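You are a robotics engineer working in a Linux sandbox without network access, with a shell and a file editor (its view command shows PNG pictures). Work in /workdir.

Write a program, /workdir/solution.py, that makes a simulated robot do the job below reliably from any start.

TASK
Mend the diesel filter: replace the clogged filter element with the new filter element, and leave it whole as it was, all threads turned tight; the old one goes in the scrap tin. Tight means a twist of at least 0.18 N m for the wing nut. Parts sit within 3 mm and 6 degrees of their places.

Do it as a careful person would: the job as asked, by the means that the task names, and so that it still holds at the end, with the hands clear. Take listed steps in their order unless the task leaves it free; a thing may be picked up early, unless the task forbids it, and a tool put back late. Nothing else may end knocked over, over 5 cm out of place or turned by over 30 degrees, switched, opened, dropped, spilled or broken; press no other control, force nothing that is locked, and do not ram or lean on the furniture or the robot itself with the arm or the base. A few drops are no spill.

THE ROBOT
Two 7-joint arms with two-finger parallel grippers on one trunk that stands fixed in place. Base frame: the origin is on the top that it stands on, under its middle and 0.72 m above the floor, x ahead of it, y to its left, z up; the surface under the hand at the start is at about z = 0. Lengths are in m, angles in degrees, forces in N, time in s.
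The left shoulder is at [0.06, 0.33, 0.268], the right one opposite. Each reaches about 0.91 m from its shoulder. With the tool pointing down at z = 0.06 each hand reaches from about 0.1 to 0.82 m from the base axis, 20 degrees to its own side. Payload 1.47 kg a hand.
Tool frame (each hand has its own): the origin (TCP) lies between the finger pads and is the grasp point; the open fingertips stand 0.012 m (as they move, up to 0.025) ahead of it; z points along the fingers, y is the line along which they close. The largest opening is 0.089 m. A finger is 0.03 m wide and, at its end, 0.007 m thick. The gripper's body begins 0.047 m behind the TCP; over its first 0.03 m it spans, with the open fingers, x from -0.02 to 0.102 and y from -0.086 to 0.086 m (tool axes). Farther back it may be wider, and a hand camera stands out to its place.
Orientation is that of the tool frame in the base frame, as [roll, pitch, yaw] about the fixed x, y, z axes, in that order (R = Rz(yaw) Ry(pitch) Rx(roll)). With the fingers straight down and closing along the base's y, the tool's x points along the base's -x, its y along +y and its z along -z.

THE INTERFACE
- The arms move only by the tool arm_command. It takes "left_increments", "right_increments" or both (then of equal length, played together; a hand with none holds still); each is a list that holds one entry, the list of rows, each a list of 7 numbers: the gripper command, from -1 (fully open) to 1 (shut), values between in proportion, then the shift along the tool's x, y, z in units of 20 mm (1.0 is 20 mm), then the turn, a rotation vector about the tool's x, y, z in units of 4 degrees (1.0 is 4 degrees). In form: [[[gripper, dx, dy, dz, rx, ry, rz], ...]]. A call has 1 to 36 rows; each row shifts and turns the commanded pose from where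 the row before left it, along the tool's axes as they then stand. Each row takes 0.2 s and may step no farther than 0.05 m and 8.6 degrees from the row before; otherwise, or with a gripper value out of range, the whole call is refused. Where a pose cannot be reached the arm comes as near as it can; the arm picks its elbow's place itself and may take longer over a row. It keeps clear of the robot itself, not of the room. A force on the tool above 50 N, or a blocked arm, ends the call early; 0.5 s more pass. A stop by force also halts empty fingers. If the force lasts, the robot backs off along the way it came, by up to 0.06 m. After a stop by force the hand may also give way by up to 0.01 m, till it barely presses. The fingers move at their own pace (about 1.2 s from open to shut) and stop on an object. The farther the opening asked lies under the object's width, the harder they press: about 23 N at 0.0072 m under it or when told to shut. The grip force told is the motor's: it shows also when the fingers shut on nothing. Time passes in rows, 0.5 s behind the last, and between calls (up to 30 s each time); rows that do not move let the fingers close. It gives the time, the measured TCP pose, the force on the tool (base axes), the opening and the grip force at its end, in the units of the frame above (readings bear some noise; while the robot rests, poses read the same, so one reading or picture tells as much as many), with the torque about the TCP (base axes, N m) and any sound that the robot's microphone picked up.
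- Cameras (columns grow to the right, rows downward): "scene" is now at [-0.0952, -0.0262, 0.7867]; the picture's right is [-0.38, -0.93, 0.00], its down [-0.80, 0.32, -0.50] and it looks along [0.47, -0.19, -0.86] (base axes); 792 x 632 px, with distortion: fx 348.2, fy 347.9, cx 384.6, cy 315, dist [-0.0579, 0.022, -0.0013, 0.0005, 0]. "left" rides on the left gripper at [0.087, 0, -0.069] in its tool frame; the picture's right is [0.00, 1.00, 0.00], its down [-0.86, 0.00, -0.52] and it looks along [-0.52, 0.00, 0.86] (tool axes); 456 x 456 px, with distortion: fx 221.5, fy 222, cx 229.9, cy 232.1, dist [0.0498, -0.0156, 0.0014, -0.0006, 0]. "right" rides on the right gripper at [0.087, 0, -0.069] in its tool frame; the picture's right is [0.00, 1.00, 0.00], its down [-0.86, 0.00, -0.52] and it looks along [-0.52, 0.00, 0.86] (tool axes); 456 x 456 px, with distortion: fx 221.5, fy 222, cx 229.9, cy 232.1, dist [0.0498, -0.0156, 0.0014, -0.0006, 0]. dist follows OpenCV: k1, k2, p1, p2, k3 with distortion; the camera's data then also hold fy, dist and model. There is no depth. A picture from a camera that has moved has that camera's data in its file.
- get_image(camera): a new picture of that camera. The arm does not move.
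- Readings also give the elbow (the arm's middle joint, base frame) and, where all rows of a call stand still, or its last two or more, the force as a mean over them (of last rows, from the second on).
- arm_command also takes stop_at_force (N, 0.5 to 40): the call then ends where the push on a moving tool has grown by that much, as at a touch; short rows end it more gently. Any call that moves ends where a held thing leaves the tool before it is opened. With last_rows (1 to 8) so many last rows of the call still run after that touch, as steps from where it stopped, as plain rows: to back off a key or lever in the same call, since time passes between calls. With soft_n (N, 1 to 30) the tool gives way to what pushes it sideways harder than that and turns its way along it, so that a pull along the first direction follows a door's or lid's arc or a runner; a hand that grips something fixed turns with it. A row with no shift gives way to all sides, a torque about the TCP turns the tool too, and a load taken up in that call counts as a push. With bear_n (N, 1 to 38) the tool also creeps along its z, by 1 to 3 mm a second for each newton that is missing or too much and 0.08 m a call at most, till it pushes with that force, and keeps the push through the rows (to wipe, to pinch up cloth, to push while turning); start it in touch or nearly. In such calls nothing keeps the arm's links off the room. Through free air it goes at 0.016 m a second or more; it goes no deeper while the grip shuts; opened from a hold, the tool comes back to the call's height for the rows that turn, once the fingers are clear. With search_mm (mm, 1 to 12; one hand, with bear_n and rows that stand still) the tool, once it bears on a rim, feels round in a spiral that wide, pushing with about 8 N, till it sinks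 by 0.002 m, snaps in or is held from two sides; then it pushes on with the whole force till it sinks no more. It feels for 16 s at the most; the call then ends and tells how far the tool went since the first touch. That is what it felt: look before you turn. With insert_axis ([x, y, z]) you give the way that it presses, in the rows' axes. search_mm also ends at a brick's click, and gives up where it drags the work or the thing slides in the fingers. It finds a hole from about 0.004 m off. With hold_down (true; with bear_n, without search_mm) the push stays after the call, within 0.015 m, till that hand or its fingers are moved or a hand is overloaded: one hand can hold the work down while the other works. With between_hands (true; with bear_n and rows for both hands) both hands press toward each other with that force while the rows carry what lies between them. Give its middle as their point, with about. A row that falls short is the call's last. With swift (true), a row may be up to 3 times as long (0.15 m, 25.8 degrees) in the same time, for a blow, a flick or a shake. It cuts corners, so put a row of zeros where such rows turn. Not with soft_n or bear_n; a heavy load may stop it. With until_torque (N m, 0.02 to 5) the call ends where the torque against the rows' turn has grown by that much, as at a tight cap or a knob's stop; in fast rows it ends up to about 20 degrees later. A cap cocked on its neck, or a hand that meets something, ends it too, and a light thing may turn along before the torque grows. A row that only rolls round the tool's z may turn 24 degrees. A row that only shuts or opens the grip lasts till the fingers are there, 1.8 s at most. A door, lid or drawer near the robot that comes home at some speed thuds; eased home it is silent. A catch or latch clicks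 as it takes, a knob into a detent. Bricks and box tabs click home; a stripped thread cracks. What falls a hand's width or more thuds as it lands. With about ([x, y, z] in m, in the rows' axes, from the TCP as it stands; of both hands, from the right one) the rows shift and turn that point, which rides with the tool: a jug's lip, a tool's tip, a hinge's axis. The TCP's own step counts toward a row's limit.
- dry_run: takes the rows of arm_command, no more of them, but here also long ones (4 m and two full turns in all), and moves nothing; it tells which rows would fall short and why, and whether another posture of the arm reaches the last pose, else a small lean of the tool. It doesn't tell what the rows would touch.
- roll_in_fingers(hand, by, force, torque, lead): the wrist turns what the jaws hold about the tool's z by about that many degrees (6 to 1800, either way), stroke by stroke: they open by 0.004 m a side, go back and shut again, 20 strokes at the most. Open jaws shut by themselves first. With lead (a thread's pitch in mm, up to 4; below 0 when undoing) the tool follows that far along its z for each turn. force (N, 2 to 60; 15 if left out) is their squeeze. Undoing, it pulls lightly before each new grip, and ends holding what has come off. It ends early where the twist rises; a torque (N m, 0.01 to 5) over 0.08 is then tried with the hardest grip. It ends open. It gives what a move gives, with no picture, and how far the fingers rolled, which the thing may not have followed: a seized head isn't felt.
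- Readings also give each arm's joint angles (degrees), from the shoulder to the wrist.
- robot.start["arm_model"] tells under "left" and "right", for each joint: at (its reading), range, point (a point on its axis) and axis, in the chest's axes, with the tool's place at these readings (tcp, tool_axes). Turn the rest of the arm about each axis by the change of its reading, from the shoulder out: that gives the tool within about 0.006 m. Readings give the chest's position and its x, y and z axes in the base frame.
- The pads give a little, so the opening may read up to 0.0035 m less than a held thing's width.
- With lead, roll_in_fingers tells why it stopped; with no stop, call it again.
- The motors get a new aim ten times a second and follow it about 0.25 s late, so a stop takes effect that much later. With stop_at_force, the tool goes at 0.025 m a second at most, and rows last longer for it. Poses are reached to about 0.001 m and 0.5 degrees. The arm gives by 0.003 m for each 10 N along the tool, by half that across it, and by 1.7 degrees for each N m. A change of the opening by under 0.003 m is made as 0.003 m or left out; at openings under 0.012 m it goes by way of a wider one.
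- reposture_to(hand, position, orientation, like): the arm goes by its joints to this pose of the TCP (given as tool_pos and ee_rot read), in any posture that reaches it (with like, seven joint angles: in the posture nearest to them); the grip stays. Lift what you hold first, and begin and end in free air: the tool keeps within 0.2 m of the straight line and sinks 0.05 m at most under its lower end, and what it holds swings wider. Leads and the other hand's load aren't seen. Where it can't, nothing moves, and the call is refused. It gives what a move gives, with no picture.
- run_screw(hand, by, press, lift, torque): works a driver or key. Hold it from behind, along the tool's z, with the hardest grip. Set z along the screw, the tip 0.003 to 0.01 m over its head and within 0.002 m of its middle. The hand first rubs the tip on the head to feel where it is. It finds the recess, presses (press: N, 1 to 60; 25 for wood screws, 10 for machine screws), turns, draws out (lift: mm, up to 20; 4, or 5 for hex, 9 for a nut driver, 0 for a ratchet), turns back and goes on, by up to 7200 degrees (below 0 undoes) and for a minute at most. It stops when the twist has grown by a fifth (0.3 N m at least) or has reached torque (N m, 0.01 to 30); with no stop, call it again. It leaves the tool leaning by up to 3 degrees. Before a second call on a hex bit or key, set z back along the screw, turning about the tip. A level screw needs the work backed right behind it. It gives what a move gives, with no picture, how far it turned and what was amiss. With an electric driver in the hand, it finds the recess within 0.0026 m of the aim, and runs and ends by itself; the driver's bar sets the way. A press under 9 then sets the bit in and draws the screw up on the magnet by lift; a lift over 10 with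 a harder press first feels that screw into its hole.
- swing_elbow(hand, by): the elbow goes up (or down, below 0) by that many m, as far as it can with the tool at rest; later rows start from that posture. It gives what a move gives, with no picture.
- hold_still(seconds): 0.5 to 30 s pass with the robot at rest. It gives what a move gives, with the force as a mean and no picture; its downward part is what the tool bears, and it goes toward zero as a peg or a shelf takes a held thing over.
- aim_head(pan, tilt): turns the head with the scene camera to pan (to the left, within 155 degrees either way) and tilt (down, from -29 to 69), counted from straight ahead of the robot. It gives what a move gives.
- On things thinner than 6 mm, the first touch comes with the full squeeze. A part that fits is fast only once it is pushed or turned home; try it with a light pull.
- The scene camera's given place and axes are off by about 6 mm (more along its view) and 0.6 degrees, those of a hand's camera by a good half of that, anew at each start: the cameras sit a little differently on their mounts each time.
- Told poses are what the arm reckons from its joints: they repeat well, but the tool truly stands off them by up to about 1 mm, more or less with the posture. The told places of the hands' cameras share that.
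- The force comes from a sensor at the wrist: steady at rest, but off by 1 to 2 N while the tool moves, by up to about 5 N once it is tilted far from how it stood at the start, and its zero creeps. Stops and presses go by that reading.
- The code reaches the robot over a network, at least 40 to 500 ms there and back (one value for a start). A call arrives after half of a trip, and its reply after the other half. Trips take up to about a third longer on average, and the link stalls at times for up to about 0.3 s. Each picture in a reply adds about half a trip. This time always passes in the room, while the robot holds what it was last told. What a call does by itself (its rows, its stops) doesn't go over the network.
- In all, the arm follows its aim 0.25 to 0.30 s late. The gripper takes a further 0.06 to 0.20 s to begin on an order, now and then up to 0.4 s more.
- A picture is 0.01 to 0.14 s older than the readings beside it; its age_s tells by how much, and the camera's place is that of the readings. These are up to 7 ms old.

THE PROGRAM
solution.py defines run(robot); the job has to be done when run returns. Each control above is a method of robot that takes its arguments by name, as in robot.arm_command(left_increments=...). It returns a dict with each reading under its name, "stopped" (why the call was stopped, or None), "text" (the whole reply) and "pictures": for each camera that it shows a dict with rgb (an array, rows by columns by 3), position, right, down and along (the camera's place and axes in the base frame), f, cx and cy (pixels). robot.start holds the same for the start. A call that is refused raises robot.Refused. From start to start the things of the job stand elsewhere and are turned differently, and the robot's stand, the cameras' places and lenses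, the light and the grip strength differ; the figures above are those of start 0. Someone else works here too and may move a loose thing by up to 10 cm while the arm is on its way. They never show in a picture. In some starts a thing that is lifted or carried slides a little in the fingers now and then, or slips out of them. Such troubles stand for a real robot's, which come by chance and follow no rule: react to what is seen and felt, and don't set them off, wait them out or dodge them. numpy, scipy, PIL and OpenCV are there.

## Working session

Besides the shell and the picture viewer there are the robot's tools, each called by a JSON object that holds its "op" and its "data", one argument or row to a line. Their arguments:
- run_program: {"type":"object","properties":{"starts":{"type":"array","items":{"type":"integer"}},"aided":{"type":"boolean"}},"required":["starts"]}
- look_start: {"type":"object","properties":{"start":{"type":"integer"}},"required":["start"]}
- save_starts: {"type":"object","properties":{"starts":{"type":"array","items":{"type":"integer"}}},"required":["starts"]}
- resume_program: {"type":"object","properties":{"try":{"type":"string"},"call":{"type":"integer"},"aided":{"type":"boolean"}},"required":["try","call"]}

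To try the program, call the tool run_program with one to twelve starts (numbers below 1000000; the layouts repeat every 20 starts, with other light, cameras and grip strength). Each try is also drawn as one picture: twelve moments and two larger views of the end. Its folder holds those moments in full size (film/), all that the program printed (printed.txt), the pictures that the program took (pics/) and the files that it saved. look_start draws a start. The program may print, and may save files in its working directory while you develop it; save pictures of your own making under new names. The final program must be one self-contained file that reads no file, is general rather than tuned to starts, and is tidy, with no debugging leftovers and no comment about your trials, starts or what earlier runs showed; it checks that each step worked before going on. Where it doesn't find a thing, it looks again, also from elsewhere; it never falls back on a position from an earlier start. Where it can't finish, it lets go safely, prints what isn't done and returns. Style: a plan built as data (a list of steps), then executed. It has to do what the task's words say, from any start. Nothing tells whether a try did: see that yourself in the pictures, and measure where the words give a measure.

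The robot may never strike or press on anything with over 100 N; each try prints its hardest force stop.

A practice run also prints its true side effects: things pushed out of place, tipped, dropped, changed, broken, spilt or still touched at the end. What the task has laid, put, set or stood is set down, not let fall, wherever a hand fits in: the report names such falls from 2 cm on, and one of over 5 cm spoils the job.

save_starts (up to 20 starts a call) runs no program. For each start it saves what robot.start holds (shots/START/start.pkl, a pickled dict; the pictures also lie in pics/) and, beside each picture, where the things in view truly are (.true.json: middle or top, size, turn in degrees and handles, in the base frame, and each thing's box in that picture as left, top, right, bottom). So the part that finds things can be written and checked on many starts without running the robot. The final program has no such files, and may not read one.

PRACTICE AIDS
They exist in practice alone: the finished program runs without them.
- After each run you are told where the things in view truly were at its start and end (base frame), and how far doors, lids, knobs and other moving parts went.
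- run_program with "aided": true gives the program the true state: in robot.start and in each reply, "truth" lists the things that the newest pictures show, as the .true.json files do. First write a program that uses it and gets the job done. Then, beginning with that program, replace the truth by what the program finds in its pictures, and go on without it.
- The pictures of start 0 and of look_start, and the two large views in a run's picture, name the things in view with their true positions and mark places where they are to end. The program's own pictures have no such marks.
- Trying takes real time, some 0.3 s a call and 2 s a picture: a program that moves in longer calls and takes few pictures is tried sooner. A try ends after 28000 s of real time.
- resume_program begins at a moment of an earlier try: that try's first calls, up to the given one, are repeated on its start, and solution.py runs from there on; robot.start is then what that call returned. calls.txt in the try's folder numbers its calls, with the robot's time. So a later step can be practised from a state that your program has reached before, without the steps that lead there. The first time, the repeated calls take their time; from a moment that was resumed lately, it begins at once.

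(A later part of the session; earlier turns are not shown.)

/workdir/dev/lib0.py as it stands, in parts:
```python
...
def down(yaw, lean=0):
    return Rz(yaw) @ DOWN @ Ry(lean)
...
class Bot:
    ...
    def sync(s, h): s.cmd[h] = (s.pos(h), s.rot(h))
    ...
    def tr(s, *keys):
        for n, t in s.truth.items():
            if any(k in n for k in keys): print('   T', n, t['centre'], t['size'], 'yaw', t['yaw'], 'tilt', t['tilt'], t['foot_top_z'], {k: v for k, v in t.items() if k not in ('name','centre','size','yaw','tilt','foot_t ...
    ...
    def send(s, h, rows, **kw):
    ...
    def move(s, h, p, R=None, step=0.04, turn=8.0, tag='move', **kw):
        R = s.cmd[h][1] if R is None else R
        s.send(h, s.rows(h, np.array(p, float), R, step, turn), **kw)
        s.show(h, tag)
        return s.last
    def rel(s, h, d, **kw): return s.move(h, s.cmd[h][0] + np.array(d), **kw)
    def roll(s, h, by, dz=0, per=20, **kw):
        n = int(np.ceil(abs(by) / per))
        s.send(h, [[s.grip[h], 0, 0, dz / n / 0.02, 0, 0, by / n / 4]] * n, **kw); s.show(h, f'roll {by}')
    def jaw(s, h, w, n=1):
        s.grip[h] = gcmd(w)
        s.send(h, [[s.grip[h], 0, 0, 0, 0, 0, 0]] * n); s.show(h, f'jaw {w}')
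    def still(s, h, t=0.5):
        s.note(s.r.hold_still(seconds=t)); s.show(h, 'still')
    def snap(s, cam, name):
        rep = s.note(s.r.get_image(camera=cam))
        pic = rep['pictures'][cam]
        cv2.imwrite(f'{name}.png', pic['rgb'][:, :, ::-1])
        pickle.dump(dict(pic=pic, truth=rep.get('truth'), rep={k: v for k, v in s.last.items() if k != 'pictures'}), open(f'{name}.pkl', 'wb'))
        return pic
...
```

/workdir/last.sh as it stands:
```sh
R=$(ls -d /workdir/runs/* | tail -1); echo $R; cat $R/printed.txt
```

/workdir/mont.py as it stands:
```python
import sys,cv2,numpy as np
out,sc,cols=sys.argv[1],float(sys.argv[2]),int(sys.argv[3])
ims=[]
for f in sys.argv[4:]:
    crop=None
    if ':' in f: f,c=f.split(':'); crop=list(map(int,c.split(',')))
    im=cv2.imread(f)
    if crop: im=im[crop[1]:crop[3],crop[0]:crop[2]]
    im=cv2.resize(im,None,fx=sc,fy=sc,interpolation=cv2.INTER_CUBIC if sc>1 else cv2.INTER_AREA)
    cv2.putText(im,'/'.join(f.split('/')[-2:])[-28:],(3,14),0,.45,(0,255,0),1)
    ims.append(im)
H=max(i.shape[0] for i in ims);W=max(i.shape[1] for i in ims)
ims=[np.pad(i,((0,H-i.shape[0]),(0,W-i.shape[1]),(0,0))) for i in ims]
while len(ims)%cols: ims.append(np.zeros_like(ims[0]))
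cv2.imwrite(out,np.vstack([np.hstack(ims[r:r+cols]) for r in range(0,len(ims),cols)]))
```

```bash
cd /workdir; ./last.sh | head -22 | cut -c1-170;  R=runs/007_start0; c=118,118,338,338; python3 mont.py pics/a.png 1.75 4 $(for n in cover_put plate_on0 plate_on1 plate_on plate_above plate_put old_on0 old_on old_above old_put body0 body1 l_plate l_plate2 l_old2 l_body; do echo $R/$n.png:$c; done); tail -3 $R/calls.txt
```

```text
/workdir/runs/007_start0
[179] move p=[222.6 190.2 255.1] yaw=-47.8 z=[23.6 -26.3] F=[-0.1 0.9 1.7] T=[0.03 0.11 -0.05] w=88.7 ff=0 q7=-164 left hand out of reach, approached as far as the arm ca
[182] move p=[299.7 -9.3 259.7] yaw=-89.8 z=[0.3 -0.1] F=[0.3 0.0 -1.7] T=[0.01 0.05 0.01] w=23.9 ff=22 q7=-39 
[185] move p=[392.6 21.6 259.9] yaw=-178.6 z=[-0.0 0.0] F=[0.2 0.1 -1.5] T=[-0.01 0.04 0.01] w=23.9 ff=22 q7=46 
[187] move p=[392.2 22.0 107.2] yaw=-179.0 z=[0.2 0.1] F=[0.0 0.3 -1.3] T=[-0.03 -0.01 0.01] w=23.9 ff=23 q7=48 
[190] move p=[392.6 21.7 98.7] yaw=-179.0 z=[0.1 0.1] F=[0.2 0.0 -1.8] T=[0.01 0.03 0.01] w=23.9 ff=23 q7=48 stopped in row 11 (right hand): the force on the tool changed
[191] jaw 0.04 p=[392.7 21.8 98.8] yaw=-179.0 z=[0.1 0.1] F=[0.1 0.0 0.0] T=[0.02 0.02 0.01] w=40.3 ff=0 q7=48 
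[192] move p=[392.3 21.4 128.8] yaw=-179.1 z=[0.1 0.1] F=[0.0 -0.1 -0.2] T=[0.02 0.01 0.00] w=40.3 ff=0 q7=47 
[194] move p=[391.5 21.5 229.7] yaw=-179.0 z=[0.1 0.1] F=[0.3 0.1 -0.3] T=[-0.01 0.06 0.00] w=40.3 ff=0 q7=46 
[197] move p=[299.8 -9.1 220.2] yaw=-89.7 z=[0.4 0.2] F=[0.1 0.0 0.0] T=[0.01 0.02 0.01] w=40.3 ff=0 q7=-39 
[200] move p=[300.7 -9.5 219.6] yaw=0.1 z=[0.2 0.3] F=[0.0 -0.2 -0.2] T=[0.04 0.01 0.00] w=40.3 ff=0 q7=-128 
[202] move p=[229.5 11.5 155.6] yaw=-48.0 z=[22.1 -24.2] F=[-0.1 1.3 1.7] T=[-0.04 0.11 -0.06] w=88.7 ff=0 q7=-104 
[203] move p=[300.5 -8.7 180.8] yaw=0.1 z=[0.1 0.4] F=[-0.3 -1.0 1.7] T=[0.10 0.13 0.11] w=40.3 ff=0 q7=-128 
[208] move p=[300.6 -9.1 133.8] yaw=0.2 z=[0.0 -0.0] F=[0.0 0.0 0.0] T=[0.00 0.02 0.00] w=40.3 ff=0 q7=-127 
[210] jaw 0 p=[300.6 -9.1 133.8] yaw=0.2 z=[0.0 -0.0] F=[0.0 0.1 0.1] T=[-0.01 0.03 0.00] w=20.0 ff=23 q7=-127 
[213] move p=[300.4 -9.0 153.6] yaw=0.2 z=[0.0 -0.0] F=[0.2 0.0 -0.6] T=[0.02 0.03 0.01] w=20.0 ff=24 q7=-128 
[214] still p=[300.5 -8.9 153.5] yaw=0.2 z=[0.0 -0.0] F=[0.2 0.0 -0.6] T=[0.01 0.04 0.00] w=20.0 ff=23 q7=-128 
[216] move p=[300.5 -9.1 204.2] yaw=0.2 z=[0.0 -0.0] F=[0.1 0.0 -0.6] T=[0.01 0.02 0.00] w=20.0 ff=23 q7=-128 
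[219] move p=[200.1 -69.5 203.6] yaw=0.2 z=[0.0 -0.0] F=[0.5 0.0 -0.5] T=[0.02 0.07 0.01] w=20.0 ff=23 q7=-121 
[221] move p=[204.1 -67.9 63.9] yaw=-0.1 z=[-0.7 4.2] F=[0.3 -0.4 -1.0] T=[0.06 0.04 0.01] w=20.0 ff=23 q7=-126 stopped in row 8 (right hand): the force on the tool passe
[226] move p=[202.1 -68.3 45.2] yaw=-0.1 z=[-0.7 4.2] F=[0.5 0.1 -0.1] T=[0.02 0.06 0.01] w=20.0 ff=23 q7=-127 stopped in row 21 (right hand): the force on the tool chang
[227] jaw 0.035 p=[202.1 -68.3 45.1] yaw=-0.1 z=[-0.7 4.2] F=[0.3 0.0 -0.1] T=[0.01 0.05 0.02] w=35.3 ff=0 q7=-127 
199 267.2 s arm_command
200 267.3 s get_image
201 267.4 s get_image
```

View /workdir/pics/a.png

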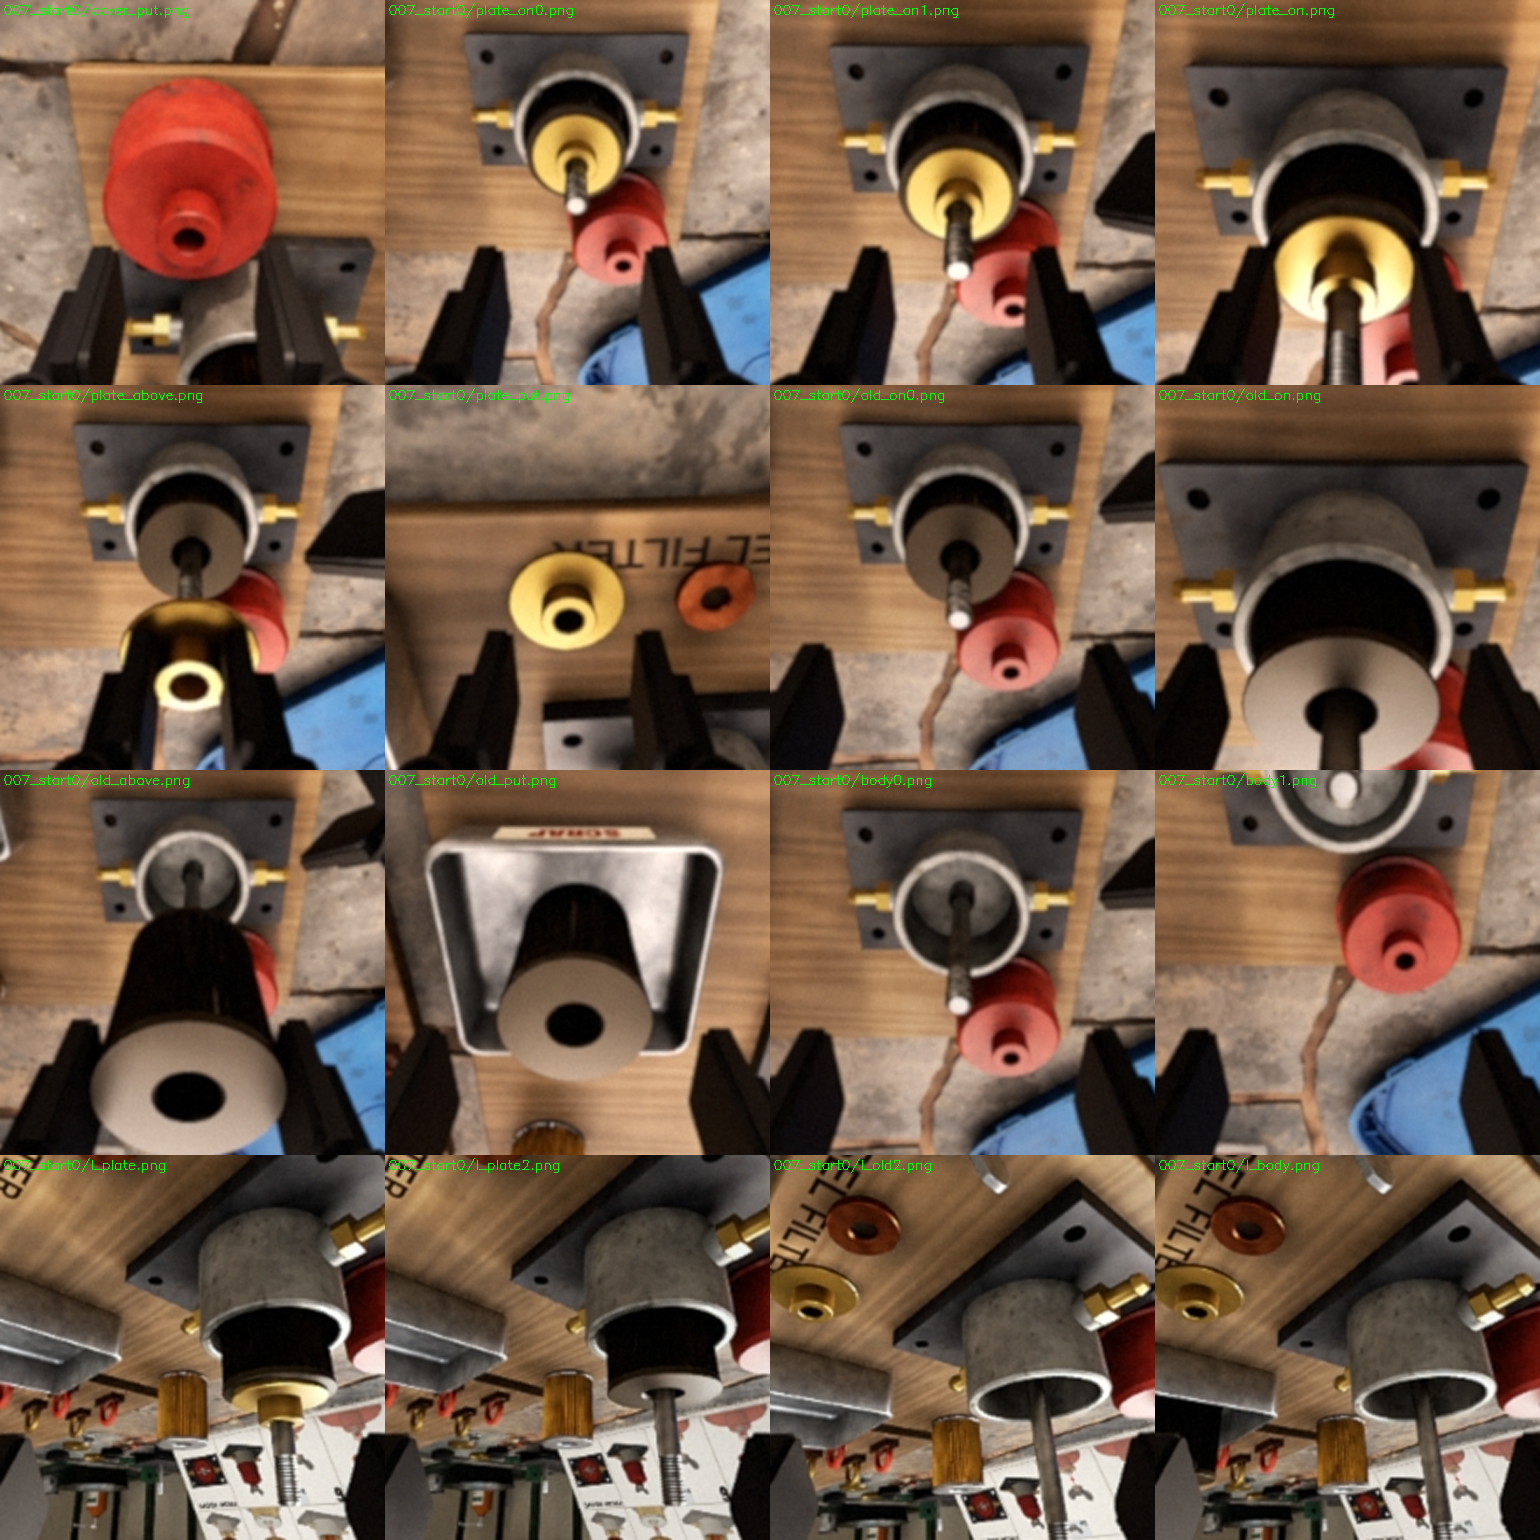

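```bash
cd /workdir; cat > dev/geo.py <<'E'
import pickle, numpy as np, cv2
def load(f): return pickle.load(open(f,'rb'))
def proj(p, P):
    d=np.asarray(P,float)-p['position']; R=np.array([p['right'],p['down'],p['along']])
    c=d@R.T; x,y=c[...,0]/c[...,2],c[...,1]/c[...,2]; k1,k2,p1,p2,k3=p['dist']; r=x*x+y*y; g=1+k1*r+k2*r*r+k3*r**3
    return np.stack([p['f']*(x*g+2*p1*x*y+p2*(r+2*x*x))+p['cx'], p['fy']*(y*g+p1*(r+2*y*y)+2*p2*x*y)+p['cy']],-1)
def rect(p,c,z,half,res):
    g=np.arange(-half,half+res/2,res); X,Y=np.meshgrid(-g,-g,indexing='ij')
    uv=proj(p,np.stack([c[0]+X,c[1]+Y,0*X+z],-1)).astype(np.float32)
    return cv2.remap(p['rgb'],uv[...,0],uv[...,1],cv2.INTER_CUBIC)
E
python3 - <<'E'
import sys; sys.path.insert(0,'dev')
from geo import *
F=(0.3,-0.009)
items=[('006_start0/washer_put',(0.2,-0.009),0.020),('006_start0/washer_on',F,0.145),('006_start0/washer_on',F,0.153),('006_start0/nut_put',(0.199,0.051),0.027),
('007_start0/cover_put',(0.392,0.022),0.084),('007_start0/plate_put',(0.201,-0.067),0.029),('007_start0/old_put',(0.24,-0.184),0.089),('002_start0/n1',(0.406,-0.204),0.085)]
ims=[]
for f,c,z in items:
    p=load(f'runs/{f}.pkl')['pic']; im=rect(p,c,z,0.03,0.00015)[:,:,::-1].copy()
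    for k in range(-5,6):
        x=int(200+k*0.005/0.00015); cv2.line(im,(x,197),(x,203),(0,255,0),1); cv2.line(im,(197,x),(203,x),(0,255,0),1)
    ims.append(im)
cv2.imwrite('pics/a.png',np.vstack([np.hstack(ims[:4]),np.hstack(ims[4:])]))
E
cat > dev/e6.py <<'E'
def run(robot):
    b = Bot(robot); h = 'right'
    F = np.array([0.3, -0.009, 0]); Z = np.array([0, 0, 1.])
    b.move('left', [0.22, 0.05, 0.25]); b.move('left', [0.3, 0.35, 0.35], down(0))
    def fit(p, z, yaw, w, ztouch, zend, name, off=(0,0,0), zup=0.23):
        b.jaw(h, w)
        b.move(h, [p[0], p[1], 0.23], down(yaw)); b.move(h, [p[0], p[1], z + 0.03], step=0.03); b.move(h, [p[0], p[1], z], step=0.01)
        b.jaw(h, 0); b.move(h, [p[0], p[1], zup], step=0.02); b.move(h, F + Z * zup + off, down(0), step=0.02)
        b.move(h, F + Z * (ztouch + 0.008) + off, step=0.01); b.snap(h, name + '_pre')
        b.move(h, F + Z * (zend - 0.005) + off, step=0.002, stop_at_force=5, tag='INSERT ' + name); b.still(h)
        b.snap(h, name + '_in')
    fit([0.406, -0.204], 0.09, 0, 0.07, 0.228, 0.11, 'new', zup=0.245); b.jaw(h, 0.07); b.move(h, F + Z * 0.2); b.tr('new')
    fit([0.201, -0.067], 0.044, 0, 0.035, 0.182, 0.134, 'plate', off=(0.001,0.001,0)); b.jaw(h, 0.035); b.move(h, F + Z * 0.2); b.tr('plate')
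    fit([0.392, 0.022], 0.099, -179, 0.04, 0.237, 0.155, 'cover', off=(0.001,0.001,0), zup=0.26); b.jaw(h, 0.04); b.move(h, F + Z * 0.2); b.tr('cover')
    fit([0.2, -0.009], 0.041, 0, 0.045, 0.179, 0.166, 'washer', off=(0.001,0.001,0)); b.jaw(h, 0.045); b.move(h, F + Z * 0.2); b.tr('copper')
    fit([0.199, 0.051], 0.0535, 0, 0.02, 0.1915, 0.186, 'nut'); b.tr('wing')
    b.roll(h, 180, dz=0.00075); b.snap(h, 'x'); b.tr('wing')
    b.rel(h, Z * 0.002, step=0.001); b.still(h)
E
cat dev/lib0.py dev/e6.py > solution.py
```

```text
(no output)
```

View /workdir/pics/a.png

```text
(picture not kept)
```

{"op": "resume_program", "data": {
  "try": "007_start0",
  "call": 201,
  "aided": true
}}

```text
start 0: the program ran to its end; ended at 391 s after 75 calls; force stops 1, the hardest at 50 N; side effects: df nut is still touched; picture: runs/008_start0/film.png
truly, at the start (base frame, m): new filter element middle [0.406, -0.204, 0.05], turned 57.0 degrees; filter cover middle [0.3, -0.009, 0.106], turned -90.0 degrees; copper washer middle [0.3, -0.009, 0.143], turned -90.0 degrees; wing nut middle [0.3, -0.009, 0.157], turned -90.0 degrees; scrap tin middle [0.24, -0.184, 0.033], turned -90.0 degrees; rubber seal middle [0.321, -0.309, 0.033], turned -90.0 degrees; rubber seal middle [0.379, -0.309, 0.033], turned -90.0 degrees; rubber seal middle [0.263, -0.309, 0.033], turned -90.0 degrees; rubber seal middle [0.205, -0.309, 0.033], turned -90.0 degrees; dust ring middle [0.321, -0.389, 0.033], turned -90.0 degrees; dust ring middle [0.379, -0.389, 0.033], turned -90.0 degrees; dust ring middle [0.263, -0.389, 0.033], turned -90.0 degrees; filter body middle [0.3, -0.009, 0.084], turned -90.0 degrees; filter board middle [0.3, -0.084, 0.008], turned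 -90.0 degrees; dust ring middle [0.205, -0.389, 0.033], turned -90.0 degrees; thick short bolt middle [0.452, 0.219, 0.011], turned 67.0 degrees
truly, at the end (base frame, m): new filter element middle [0.3, -0.009, 0.07], turned 58.0 degrees; pressure plate middle [0.3, -0.009, 0.112], turned -94.0 degrees; filter cover middle [0.3, -0.009, 0.106], turned -87.0 degrees; copper washer middle [0.299, -0.009, 0.143], turned -92.0 degrees; wing nut middle [0.3, -0.009, 0.163], turned 0.0 degrees; clogged filter element middle [0.24, -0.184, 0.054], turned -90.0 degrees; scrap tin middle [0.24, -0.184, 0.033], turned -90.0 degrees; filter body middle [0.3, -0.009, 0.084], turned -90.0 degrees; filter board middle [0.3, -0.084, 0.008], turned -90.0 degrees; thick short bolt middle [0.452, 0.219, 0.011], turned 67.0 degrees; rubber seal middle [0.321, -0.309, 0.033], turned -90.0 degrees; rubber seal middle [0.263, -0.309, 0.033], turned -90.0 degrees; rubber seal middle [0.379, -0.309, 0.033], turned -90.0 degrees; rubber seal middle [0.205, -0.309, 0.033], turned -90.0 degrees; small nut middle [0.476, 0.237, 0.007], turned -30.0 degrees; small nut middle [0.492, 0.226, 0.007], turned -50.0 degrees
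4 -8.3 177.2] yaw=0.3 z=[-0.1 -0.0] F=[-0.6 -0.8 0.2] T=[0.08 -0.02 0.00] w=30.1 ff=23 q7=-127 stopped in row 7 (right hand): the force on the tool changed by as much as was asked; the commanded pose now lies on the row's line, as far along as the tool got
[368] still p=[301.6 -8.2 177.5] yaw=0.3 z=[-0.0 0.0] F=[-0.3 -0.6 0.2] T=[0.08 -0.01 0.01] w=30.1 ff=23 q7=-127 
[370] jaw 0.045 p=[301.6 -8.2 177.5] yaw=0.3 z=[-0.0 0.0] F=[0.0 -0.4 0.0] T=[0.08 0.00 0.01] w=44.8 ff=0 q7=-127 
[370] move p=[300.0 -9.6 200.2] yaw=0.2 z=[-0.0 0.0] F=[-0.1 -0.5 0.1] T=[0.09 -0.01 0.01] w=44.8 ff=0 q7=-127 
   T copper washer [0.299, -0.009, 0.143] [0.03, 0.029, 0.005] yaw -92.0 tilt 0 [0.14, 0.145] {}
[372] jaw 0.02 p=[300.0 -9.5 200.3] yaw=0.3 z=[-0.0 0.0] F=[-0.2 -0.5 0.0] T=[0.10 -0.03 0.00] w=20.0 ff=0 q7=-127 
[373] move p=[199.2 50.4 230.3] yaw=0.3 z=[0.1 0.0] F=[-0.1 -0.8 0.2] T=[0.13 -0.01 0.00] w=20.0 ff=0 q7=-112 
[375] move p=[199.2 50.3 83.8] yaw=0.2 z=[0.0 -0.1] F=[0.0 -0.4 0.7] T=[0.07 0.00 0.01] w=20.0 ff=0 q7=-110 
[376] move p=[199.1 50.0 53.8] yaw=0.3 z=[-0.0 0.0] F=[0.1 -0.5 0.1] T=[0.09 0.02 0.01] w=20.0 ff=0 q7=-108 
[377] jaw 0 p=[199.2 50.1 53.8] yaw=0.3 z=[-0.0 0.0] F=[0.2 -0.5 0.1] T=[0.09 0.02 0.01] w=4.0 ff=21 q7=-108 
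[380] move p=[199.8 51.1 230.3] yaw=0.2 z=[-0.0 0.0] F=[0.0 -0.3 -0.5] T=[0.06 0.01 0.01] w=4.0 ff=21 q7=-113 
[382] move p=[300.8 -9.0 229.5] yaw=0.2 z=[-0.0 0.0] F=[-0.2 -0.4 -0.3] T=[0.08 -0.03 0.01] w=4.0 ff=22 q7=-128 
[383] move p=[300.7 -9.0 199.8] yaw=0.3 z=[-0.0 0.0] F=[-0.1 -0.3 0.0] T=[0.07 -0.02 0.00] w=4.0 ff=21 q7=-128 
[385] INSERT nut p=[300.2 -9.1 191.0] yaw=0.3 z=[-0.0 0.0] F=[-0.4 -0.2 0.2] T=[0.03 -0.01 0.01] w=4.0 ff=21 q7=-128 stopped in row 6 (right hand): the force on the tool changed by as much as was asked; the commanded pose now lies on the row's line, as far along as the tool got
[386] still p=[300.2 -9.1 191.0] yaw=0.3 z=[-0.0 0.0] F=[-0.4 -0.2 0.2] T=[0.03 0.00 0.01] w=4.0 ff=21 q7=-128 
   T wing nut [0.3, -0.009, 0.164] [0.049, 0.021, 0.024] yaw -180.0 tilt 0 [0.152, 0.176] {}
[389] roll 180 p=[299.9 -9.1 190.2] yaw=-179.9 z=[-0.1 0.2] F=[-2.3 0.1 0.3] T=[0.11 0.06 0.03] w=4.0 ff=21 q7=49 
   T wing nut [0.3, -0.009, 0.163] [0.049, 0.021, 0.024] yaw 0.0 tilt 0 [0.151, 0.175] {}
[390] move p=[300.0 -9.1 190.2] yaw=-179.9 z=[-0.2 0.2] F=[-1.1 1.8 -3.8] T=[0.15 0.01 0.03] w=4.0 ff=21 q7=49 
[391] still p=[300.0 -9.1 190.2] yaw=-179.9 z=[-0.2 0.2] F=[-1.0 1.9 -3.7] T=[0.14 0.01 0.03] w=4.0 ff=21 q7=49
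```

```bash
cd /workdir; ./last.sh | grep -A2 "INSERT\| T " | cut -c1-170 | head -40
```

```text
[300] INSERT new p=[300.2 -9.1 110.0] yaw=0.1 z=[-0.1 -0.0] F=[0.0 -0.6 0.8] T=[0.07 0.05 0.01] w=52.0 ff=23 q7=-127 stopped in row 29 (right hand): the force on the tool
[302] still p=[300.2 -9.1 110.0] yaw=0.1 z=[-0.1 -0.0] F=[0.1 -0.7 0.8] T=[0.09 0.05 0.00] w=52.0 ff=22 q7=-127 
[303] jaw 0.07 p=[300.2 -9.1 109.9] yaw=0.1 z=[-0.1 -0.0] F=[0.2 -0.7 0.4] T=[0.11 0.04 0.01] w=70.0 ff=0 q7=-127 
--
   T new filter element [0.301, -0.009, 0.07] [0.052, 0.052, 0.07] yaw 57.0 tilt 0 [0.035, 0.105] {}
[306] jaw 0.035 p=[299.8 -9.1 200.4] yaw=0.1 z=[-0.1 -0.0] F=[0.1 -0.5 0.2] T=[0.08 0.01 0.00] w=35.3 ff=0 q7=-126 
[307] move p=[201.1 -67.7 230.3] yaw=0.1 z=[0.2 0.2] F=[0.4 -0.5 0.3] T=[0.09 0.08 -0.01] w=35.3 ff=0 q7=-120 
--
[319] INSERT plate p=[300.9 -8.6 179.8] yaw=0.2 z=[-0.1 -0.0] F=[-0.6 -0.9 0.4] T=[0.07 0.03 0.01] w=20.0 ff=23 q7=-127 stopped in row 8 (right hand): the force on the to
[320] still p=[301.0 -8.5 179.9] yaw=0.2 z=[-0.1 -0.0] F=[-0.5 -0.8 0.2] T=[0.06 0.03 0.01] w=20.0 ff=22 q7=-127 
[322] jaw 0.035 p=[301.0 -8.5 179.9] yaw=0.2 z=[-0.1 -0.0] F=[0.0 -0.4 0.4] T=[0.07 0.00 0.01] w=35.3 ff=0 q7=-127 
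--
   T pressure plate [0.3, -0.009, 0.112] [0.044, 0.042, 0.014] yaw -94.0 tilt 0 [0.105, 0.119] {}
[324] jaw 0.04 p=[300.4 -9.7 200.7] yaw=0.2 z=[-0.1 0.1] F=[0.1 -0.4 0.3] T=[0.08 0.02 0.00] w=40.0 ff=0 q7=-127 
[329] move p=[392.4 22.2 230.3] yaw=-178.9 z=[-0.1 -0.1] F=[0.0 -0.4 0.3] T=[0.09 -0.01 0.00] w=40.0 ff=0 q7=46 
--
[349] INSERT cover p=[301.5 -8.2 185.4] yaw=0.2 z=[-0.0 0.0] F=[-0.1 -0.6 -1.3] T=[0.12 -0.01 0.01] w=23.9 ff=23 q7=-127 stopped in row 33 (right hand): the force on the 
[350] still p=[301.5 -8.1 185.5] yaw=0.2 z=[-0.0 0.0] F=[-0.1 -0.7 -1.3] T=[0.12 -0.02 0.00] w=23.9 ff=23 q7=-127 
[351] jaw 0.04 p=[301.5 -8.1 185.6] yaw=0.2 z=[-0.0 0.0] F=[-0.1 -0.6 0.5] T=[0.11 -0.01 0.01] w=40.3 ff=0 q7=-127 
--
   T filter cover [0.3, -0.009, 0.106] [0.08, 0.08, 0.069] yaw -87.0 tilt 0 [0.071, 0.14] {}
[353] jaw 0.045 p=[300.7 -10.0 199.9] yaw=0.3 z=[-0.0 0.0] F=[0.0 -0.6 0.1] T=[0.11 0.01 0.00] w=44.5 ff=0 q7=-127 
[354] move p=[200.1 -9.7 229.8] yaw=0.3 z=[0.1 0.0] F=[0.3 -0.5 0.2] T=[0.10 0.04 0.01] w=44.5 ff=0 q7=-116 
--
[367] INSERT washer p=[301.4 -8.3 177.2] yaw=0.3 z=[-0.1 -0.0] F=[-0.6 -0.8 0.2] T=[0.08 -0.02 0.00] w=30.1 ff=23 q7=-127 stopped in row 7 (right hand): the force on the 
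[368] still p=[301.6 -8.2 177.5] yaw=0.3 z=[-0.0 0.0] F=[-0.3 -0.6 0.2] T=[0.08 -0.01 0.01] w=30.1 ff=23 q7=-127 
[370] jaw 0.045 p=[301.6 -8.2 177.5] yaw=0.3 z=[-0.0 0.0] F=[0.0 -0.4 0.0] T=[0.08 0.00 0.01] w=44.8 ff=0 q7=-127 
--
   T copper washer [0.299, -0.009, 0.143] [0.03, 0.029, 0.005] yaw -92.0 tilt 0 [0.14, 0.145] {}
[372] jaw 0.02 p=[300.0 -9.5 200.3] yaw=0.3 z=[-0.0 0.0] F=[-0.2 -0.5 0.0] T=[0.10 -0.03 0.00] w=20.0 ff=0 q7=-127 
[373] move p=[199.2 50.4 230.3] yaw=0.3 z=[0.1 0.0] F=[-0.1 -0.8 0.2] T=[0.13 -0.01 0.00] w=20.0 ff=0 q7=-112 
--
[385] INSERT nut p=[300.2 -9.1 191.0] yaw=0.3 z=[-0.0 0.0] F=[-0.4 -0.2 0.2] T=[0.03 -0.01 0.01] w=4.0 ff=21 q7=-128 stopped in row 6 (right hand): the force on the tool 
[386] still p=[300.2 -9.1 191.0] yaw=0.3 z=[-0.0 0.0] F=[-0.4 -0.2 0.2] T=[0.03 0.00 0.01] w=4.0 ff=21 q7=-128 
   T wing nut [0.3, -0.009, 0.164] [0.049, 0.021, 0.024] yaw -180.0 tilt 0 [0.152, 0.176] {}
[389] roll 180 p=[299.9 -9.1 190.2] yaw=-179.9 z=[-0.1 0.2] F=[-2.3 0.1 0.3] T=[0.11 0.06 0.03] w=4.0 ff=21 q7=49 
   T wing nut [0.3, -0.009, 0.163] [0.049, 0.021, 0.024] yaw 0.0 tilt 0 [0.151, 0.175] {}
[390] move p=[300.0 -9.1 190.2] yaw=-179.9 z=[-0.2 0.2] F=[-1.1 1.8 -3.8] T=[0.15 0.01 0.03] w=4.0 ff=21 q7=49 
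[391] still p=[300.0 -9.1 190.2] yaw=-179.9 z=[-0.2 0.2] F=[-1.0 1.9 -3.7] T=[0.14 0.01 0.03] w=4.0 ff=21 q7=49 
```

```bash
cd /workdir; tail -2 runs/008_start0/calls.txt; cat > dev/e7.py <<'E'
def run(robot):
    b = Bot(robot); h = 'right'
    F = np.array([0.3, -0.009, 0]); Z = np.array([0, 0, 1.])
    b.send(h, [[1,0,0,0.1,0,0,0]]); b.sync(h)
    for k in range(12):
        b.jaw(h, 0.06); b.roll(h, -180, per=23); b.jaw(h, 0)
        b.roll(h, 180, dz=0.00075, per=10, until_torque=0.1); b.tr('wing')
        if b.last['stopped']: break
    b.still(h)
    for k in range(25):
        b.roll(h, 3, per=3); b.still(h); b.snap(h, 'x'); b.tr('wing', 'body')
E
cat dev/lib0.py dev/e7.py > solution.py
```

```text
275 389.8 s arm_command
276 390.9 s hold_still
```

{"op": "resume_program", "data": {
  "try": "008_start0",
  "call": 276,
  "aided": true
}}

```text
start 0: the program ran to its end; ended at 539 s after 113 calls; force stops 0; side effects: df nut is still touched; picture: runs/009_start0/film.png
truly, at the start (base frame, m): new filter element middle [0.406, -0.204, 0.05], turned 57.0 degrees; filter cover middle [0.3, -0.009, 0.106], turned -90.0 degrees; copper washer middle [0.3, -0.009, 0.143], turned -90.0 degrees; wing nut middle [0.3, -0.009, 0.157], turned -90.0 degrees; scrap tin middle [0.24, -0.184, 0.033], turned -90.0 degrees; rubber seal middle [0.321, -0.309, 0.033], turned -90.0 degrees; rubber seal middle [0.379, -0.309, 0.033], turned -90.0 degrees; rubber seal middle [0.263, -0.309, 0.033], turned -90.0 degrees; rubber seal middle [0.205, -0.309, 0.033], turned -90.0 degrees; dust ring middle [0.321, -0.389, 0.033], turned -90.0 degrees; dust ring middle [0.379, -0.389, 0.033], turned -90.0 degrees; dust ring middle [0.263, -0.389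, 0.033], turned -90.0 degrees; filter body middle [0.3, -0.009, 0.084], turned -90.0 degrees; filter board middle [0.3, -0.084, 0.008], turned -90.0 degrees; dust ring middle [0.205, -0.389, 0.033], turned -90.0 degrees; thick short bolt middle [0.452, 0.219, 0.011], turned 67.0 degrees
truly, at the end (base frame, m): new filter element middle [0.3, -0.01, 0.07], turned 10.0 degrees; pressure plate middle [0.3, -0.009, 0.112], turned -142.0 degrees; filter cover middle [0.3, -0.009, 0.106], turned -135.0 degrees; copper washer middle [0.299, -0.009, 0.142], turned -140.0 degrees; wing nut middle [0.3, -0.009, 0.157], turned -164.0 degrees; clogged filter element middle [0.24, -0.183, 0.054], turned -90.0 degrees; scrap tin middle [0.24, -0.184, 0.033], turned -90.0 degrees; filter body middle [0.3, -0.009, 0.084], turned -138.0 degrees; filter board middle [0.3, -0.084, 0.008], turned -90.0 degrees; thick short bolt middle [0.452, 0.219, 0.011], turned 67.0 degrees; rubber seal middle [0.321, -0.309, 0.033], turned -90.0 degrees; rubber seal middle [0.263, -0.309, 0.033], turned -90.0 degrees; rubber seal middle [0.379, -0.309, 0.033], turned -90.0 degrees; rubber seal middle [0.205, -0.309, 0.033], turned -90.0 degrees; small nut middle [0.476, 0.237, 0.007], turned -30.0 degrees; small nut middle [0.492, 0.226, 0.007], turned -50.0 degrees
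truly, parts that move: ball stud turns from 0 (shut) to 22 (open) degrees: -0 at the start, -0 to -0 on the way, -0 at the end
l 3 p=[300.8 -9.1 189.8] yaw=-149.0 z=[-0.3 -0.2] F=[-0.5 -1.4 1.9] T=[-0.01 0.07 0.57] w=4.3 ff=21 q7=19 
[529] still p=[300.8 -9.1 189.8] yaw=-149.2 z=[-0.3 -0.2] F=[0.2 -0.5 0.2] T=[0.05 0.00 0.40] w=4.3 ff=21 q7=19 
   T wing nut [0.301, -0.009, 0.157] [0.049, 0.021, 0.024] yaw -149.0 tilt 0 [0.145, 0.169] {}
   T filter body [0.301, -0.009, 0.084] [0.14, 0.09, 0.138] yaw -124.0 tilt 0 [0.015, 0.153] {}
[530] roll 3 p=[300.6 -9.1 189.8] yaw=-152.1 z=[-0.3 -0.1] F=[0.0 0.6 0.0] T=[0.04 -0.01 0.42] w=4.3 ff=21 q7=22 
[531] still p=[300.6 -9.1 189.8] yaw=-152.1 z=[-0.3 -0.1] F=[-1.3 -0.4 0.3] T=[0.06 -0.04 0.36] w=4.3 ff=21 q7=22 
   T wing nut [0.3, -0.009, 0.157] [0.049, 0.021, 0.024] yaw -152.0 tilt 0 [0.145, 0.169] {}
   T filter body [0.3, -0.009, 0.084] [0.14, 0.09, 0.138] yaw -127.0 tilt 0 [0.015, 0.153] {}
[532] roll 3 p=[300.9 -9.2 189.8] yaw=-155.1 z=[-0.3 -0.1] F=[0.8 1.2 -0.1] T=[0.23 -0.10 0.35] w=4.3 ff=21 q7=25 
[533] still p=[300.8 -9.3 189.8] yaw=-155.2 z=[-0.2 -0.2] F=[2.8 0.5 -0.3] T=[0.06 -0.05 0.26] w=4.0 ff=21 q7=25 
   T wing nut [0.301, -0.009, 0.157] [0.049, 0.021, 0.024] yaw -155.0 tilt 0 [0.145, 0.169] {}
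   T filter body [0.301, -0.009, 0.084] [0.14, 0.09, 0.138] yaw -130.0 tilt 0 [0.015, 0.153] {}
[534] roll 3 p=[300.6 -9.3 189.8] yaw=-158.3 z=[-0.2 -0.2] F=[-1.1 -0.1 0.1] T=[0.22 -0.11 0.39] w=4.3 ff=21 q7=28 
[535] still p=[300.6 -9.3 189.8] yaw=-158.4 z=[-0.3 -0.1] F=[1.9 1.3 0.1] T=[0.04 -0.01 0.25] w=4.0 ff=21 q7=28 
   T wing nut [0.3, -0.009, 0.157] [0.049, 0.021, 0.024] yaw -158.0 tilt 0 [0.145, 0.169] {}
   T filter body [0.3, -0.009, 0.084] [0.14, 0.09, 0.138] yaw -132.0 tilt 0 [0.015, 0.153] {}
[536] roll 3 p=[300.4 -9.3 189.8] yaw=-160.8 z=[-0.3 -0.2] F=[-0.2 -1.0 -0.3] T=[0.08 -0.04 0.47] w=4.3 ff=21 q7=31 
[537] still p=[300.4 -9.3 189.8] yaw=-161.0 z=[-0.3 -0.2] F=[0.1 -0.6 -0.2] T=[0.05 0.04 0.42] w=4.3 ff=21 q7=31 
   T wing nut [0.3, -0.009, 0.157] [0.049, 0.021, 0.024] yaw -160.0 tilt 0 [0.145, 0.169] {}
   T filter body [0.3, -0.009, 0.084] [0.14, 0.09, 0.138] yaw -135.0 tilt 0 [0.015, 0.153] {}
[538] roll 3 p=[300.0 -9.3 189.5] yaw=-164.2 z=[-0.3 -0.2] F=[-0.6 -0.8 -0.1] T=[0.08 -0.09 0.42] w=4.3 ff=22 q7=34 
[539] still p=[300.0 -9.3 189.5] yaw=-164.3 z=[-0.3 -0.2] F=[-0.6 -0.2 -0.2] T=[0.06 0.02 0.35] w=4.3 ff=21 q7=34 
   T wing nut [0.3, -0.009, 0.157] [0.049, 0.021, 0.024] yaw -164.0 tilt 0 [0.145, 0.169] {}
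   T filter body [0.3, -0.009, 0.084] [0.14, 0.09, 0.138] yaw -138.0 tilt 0 [0.015, 0.153] {}
```

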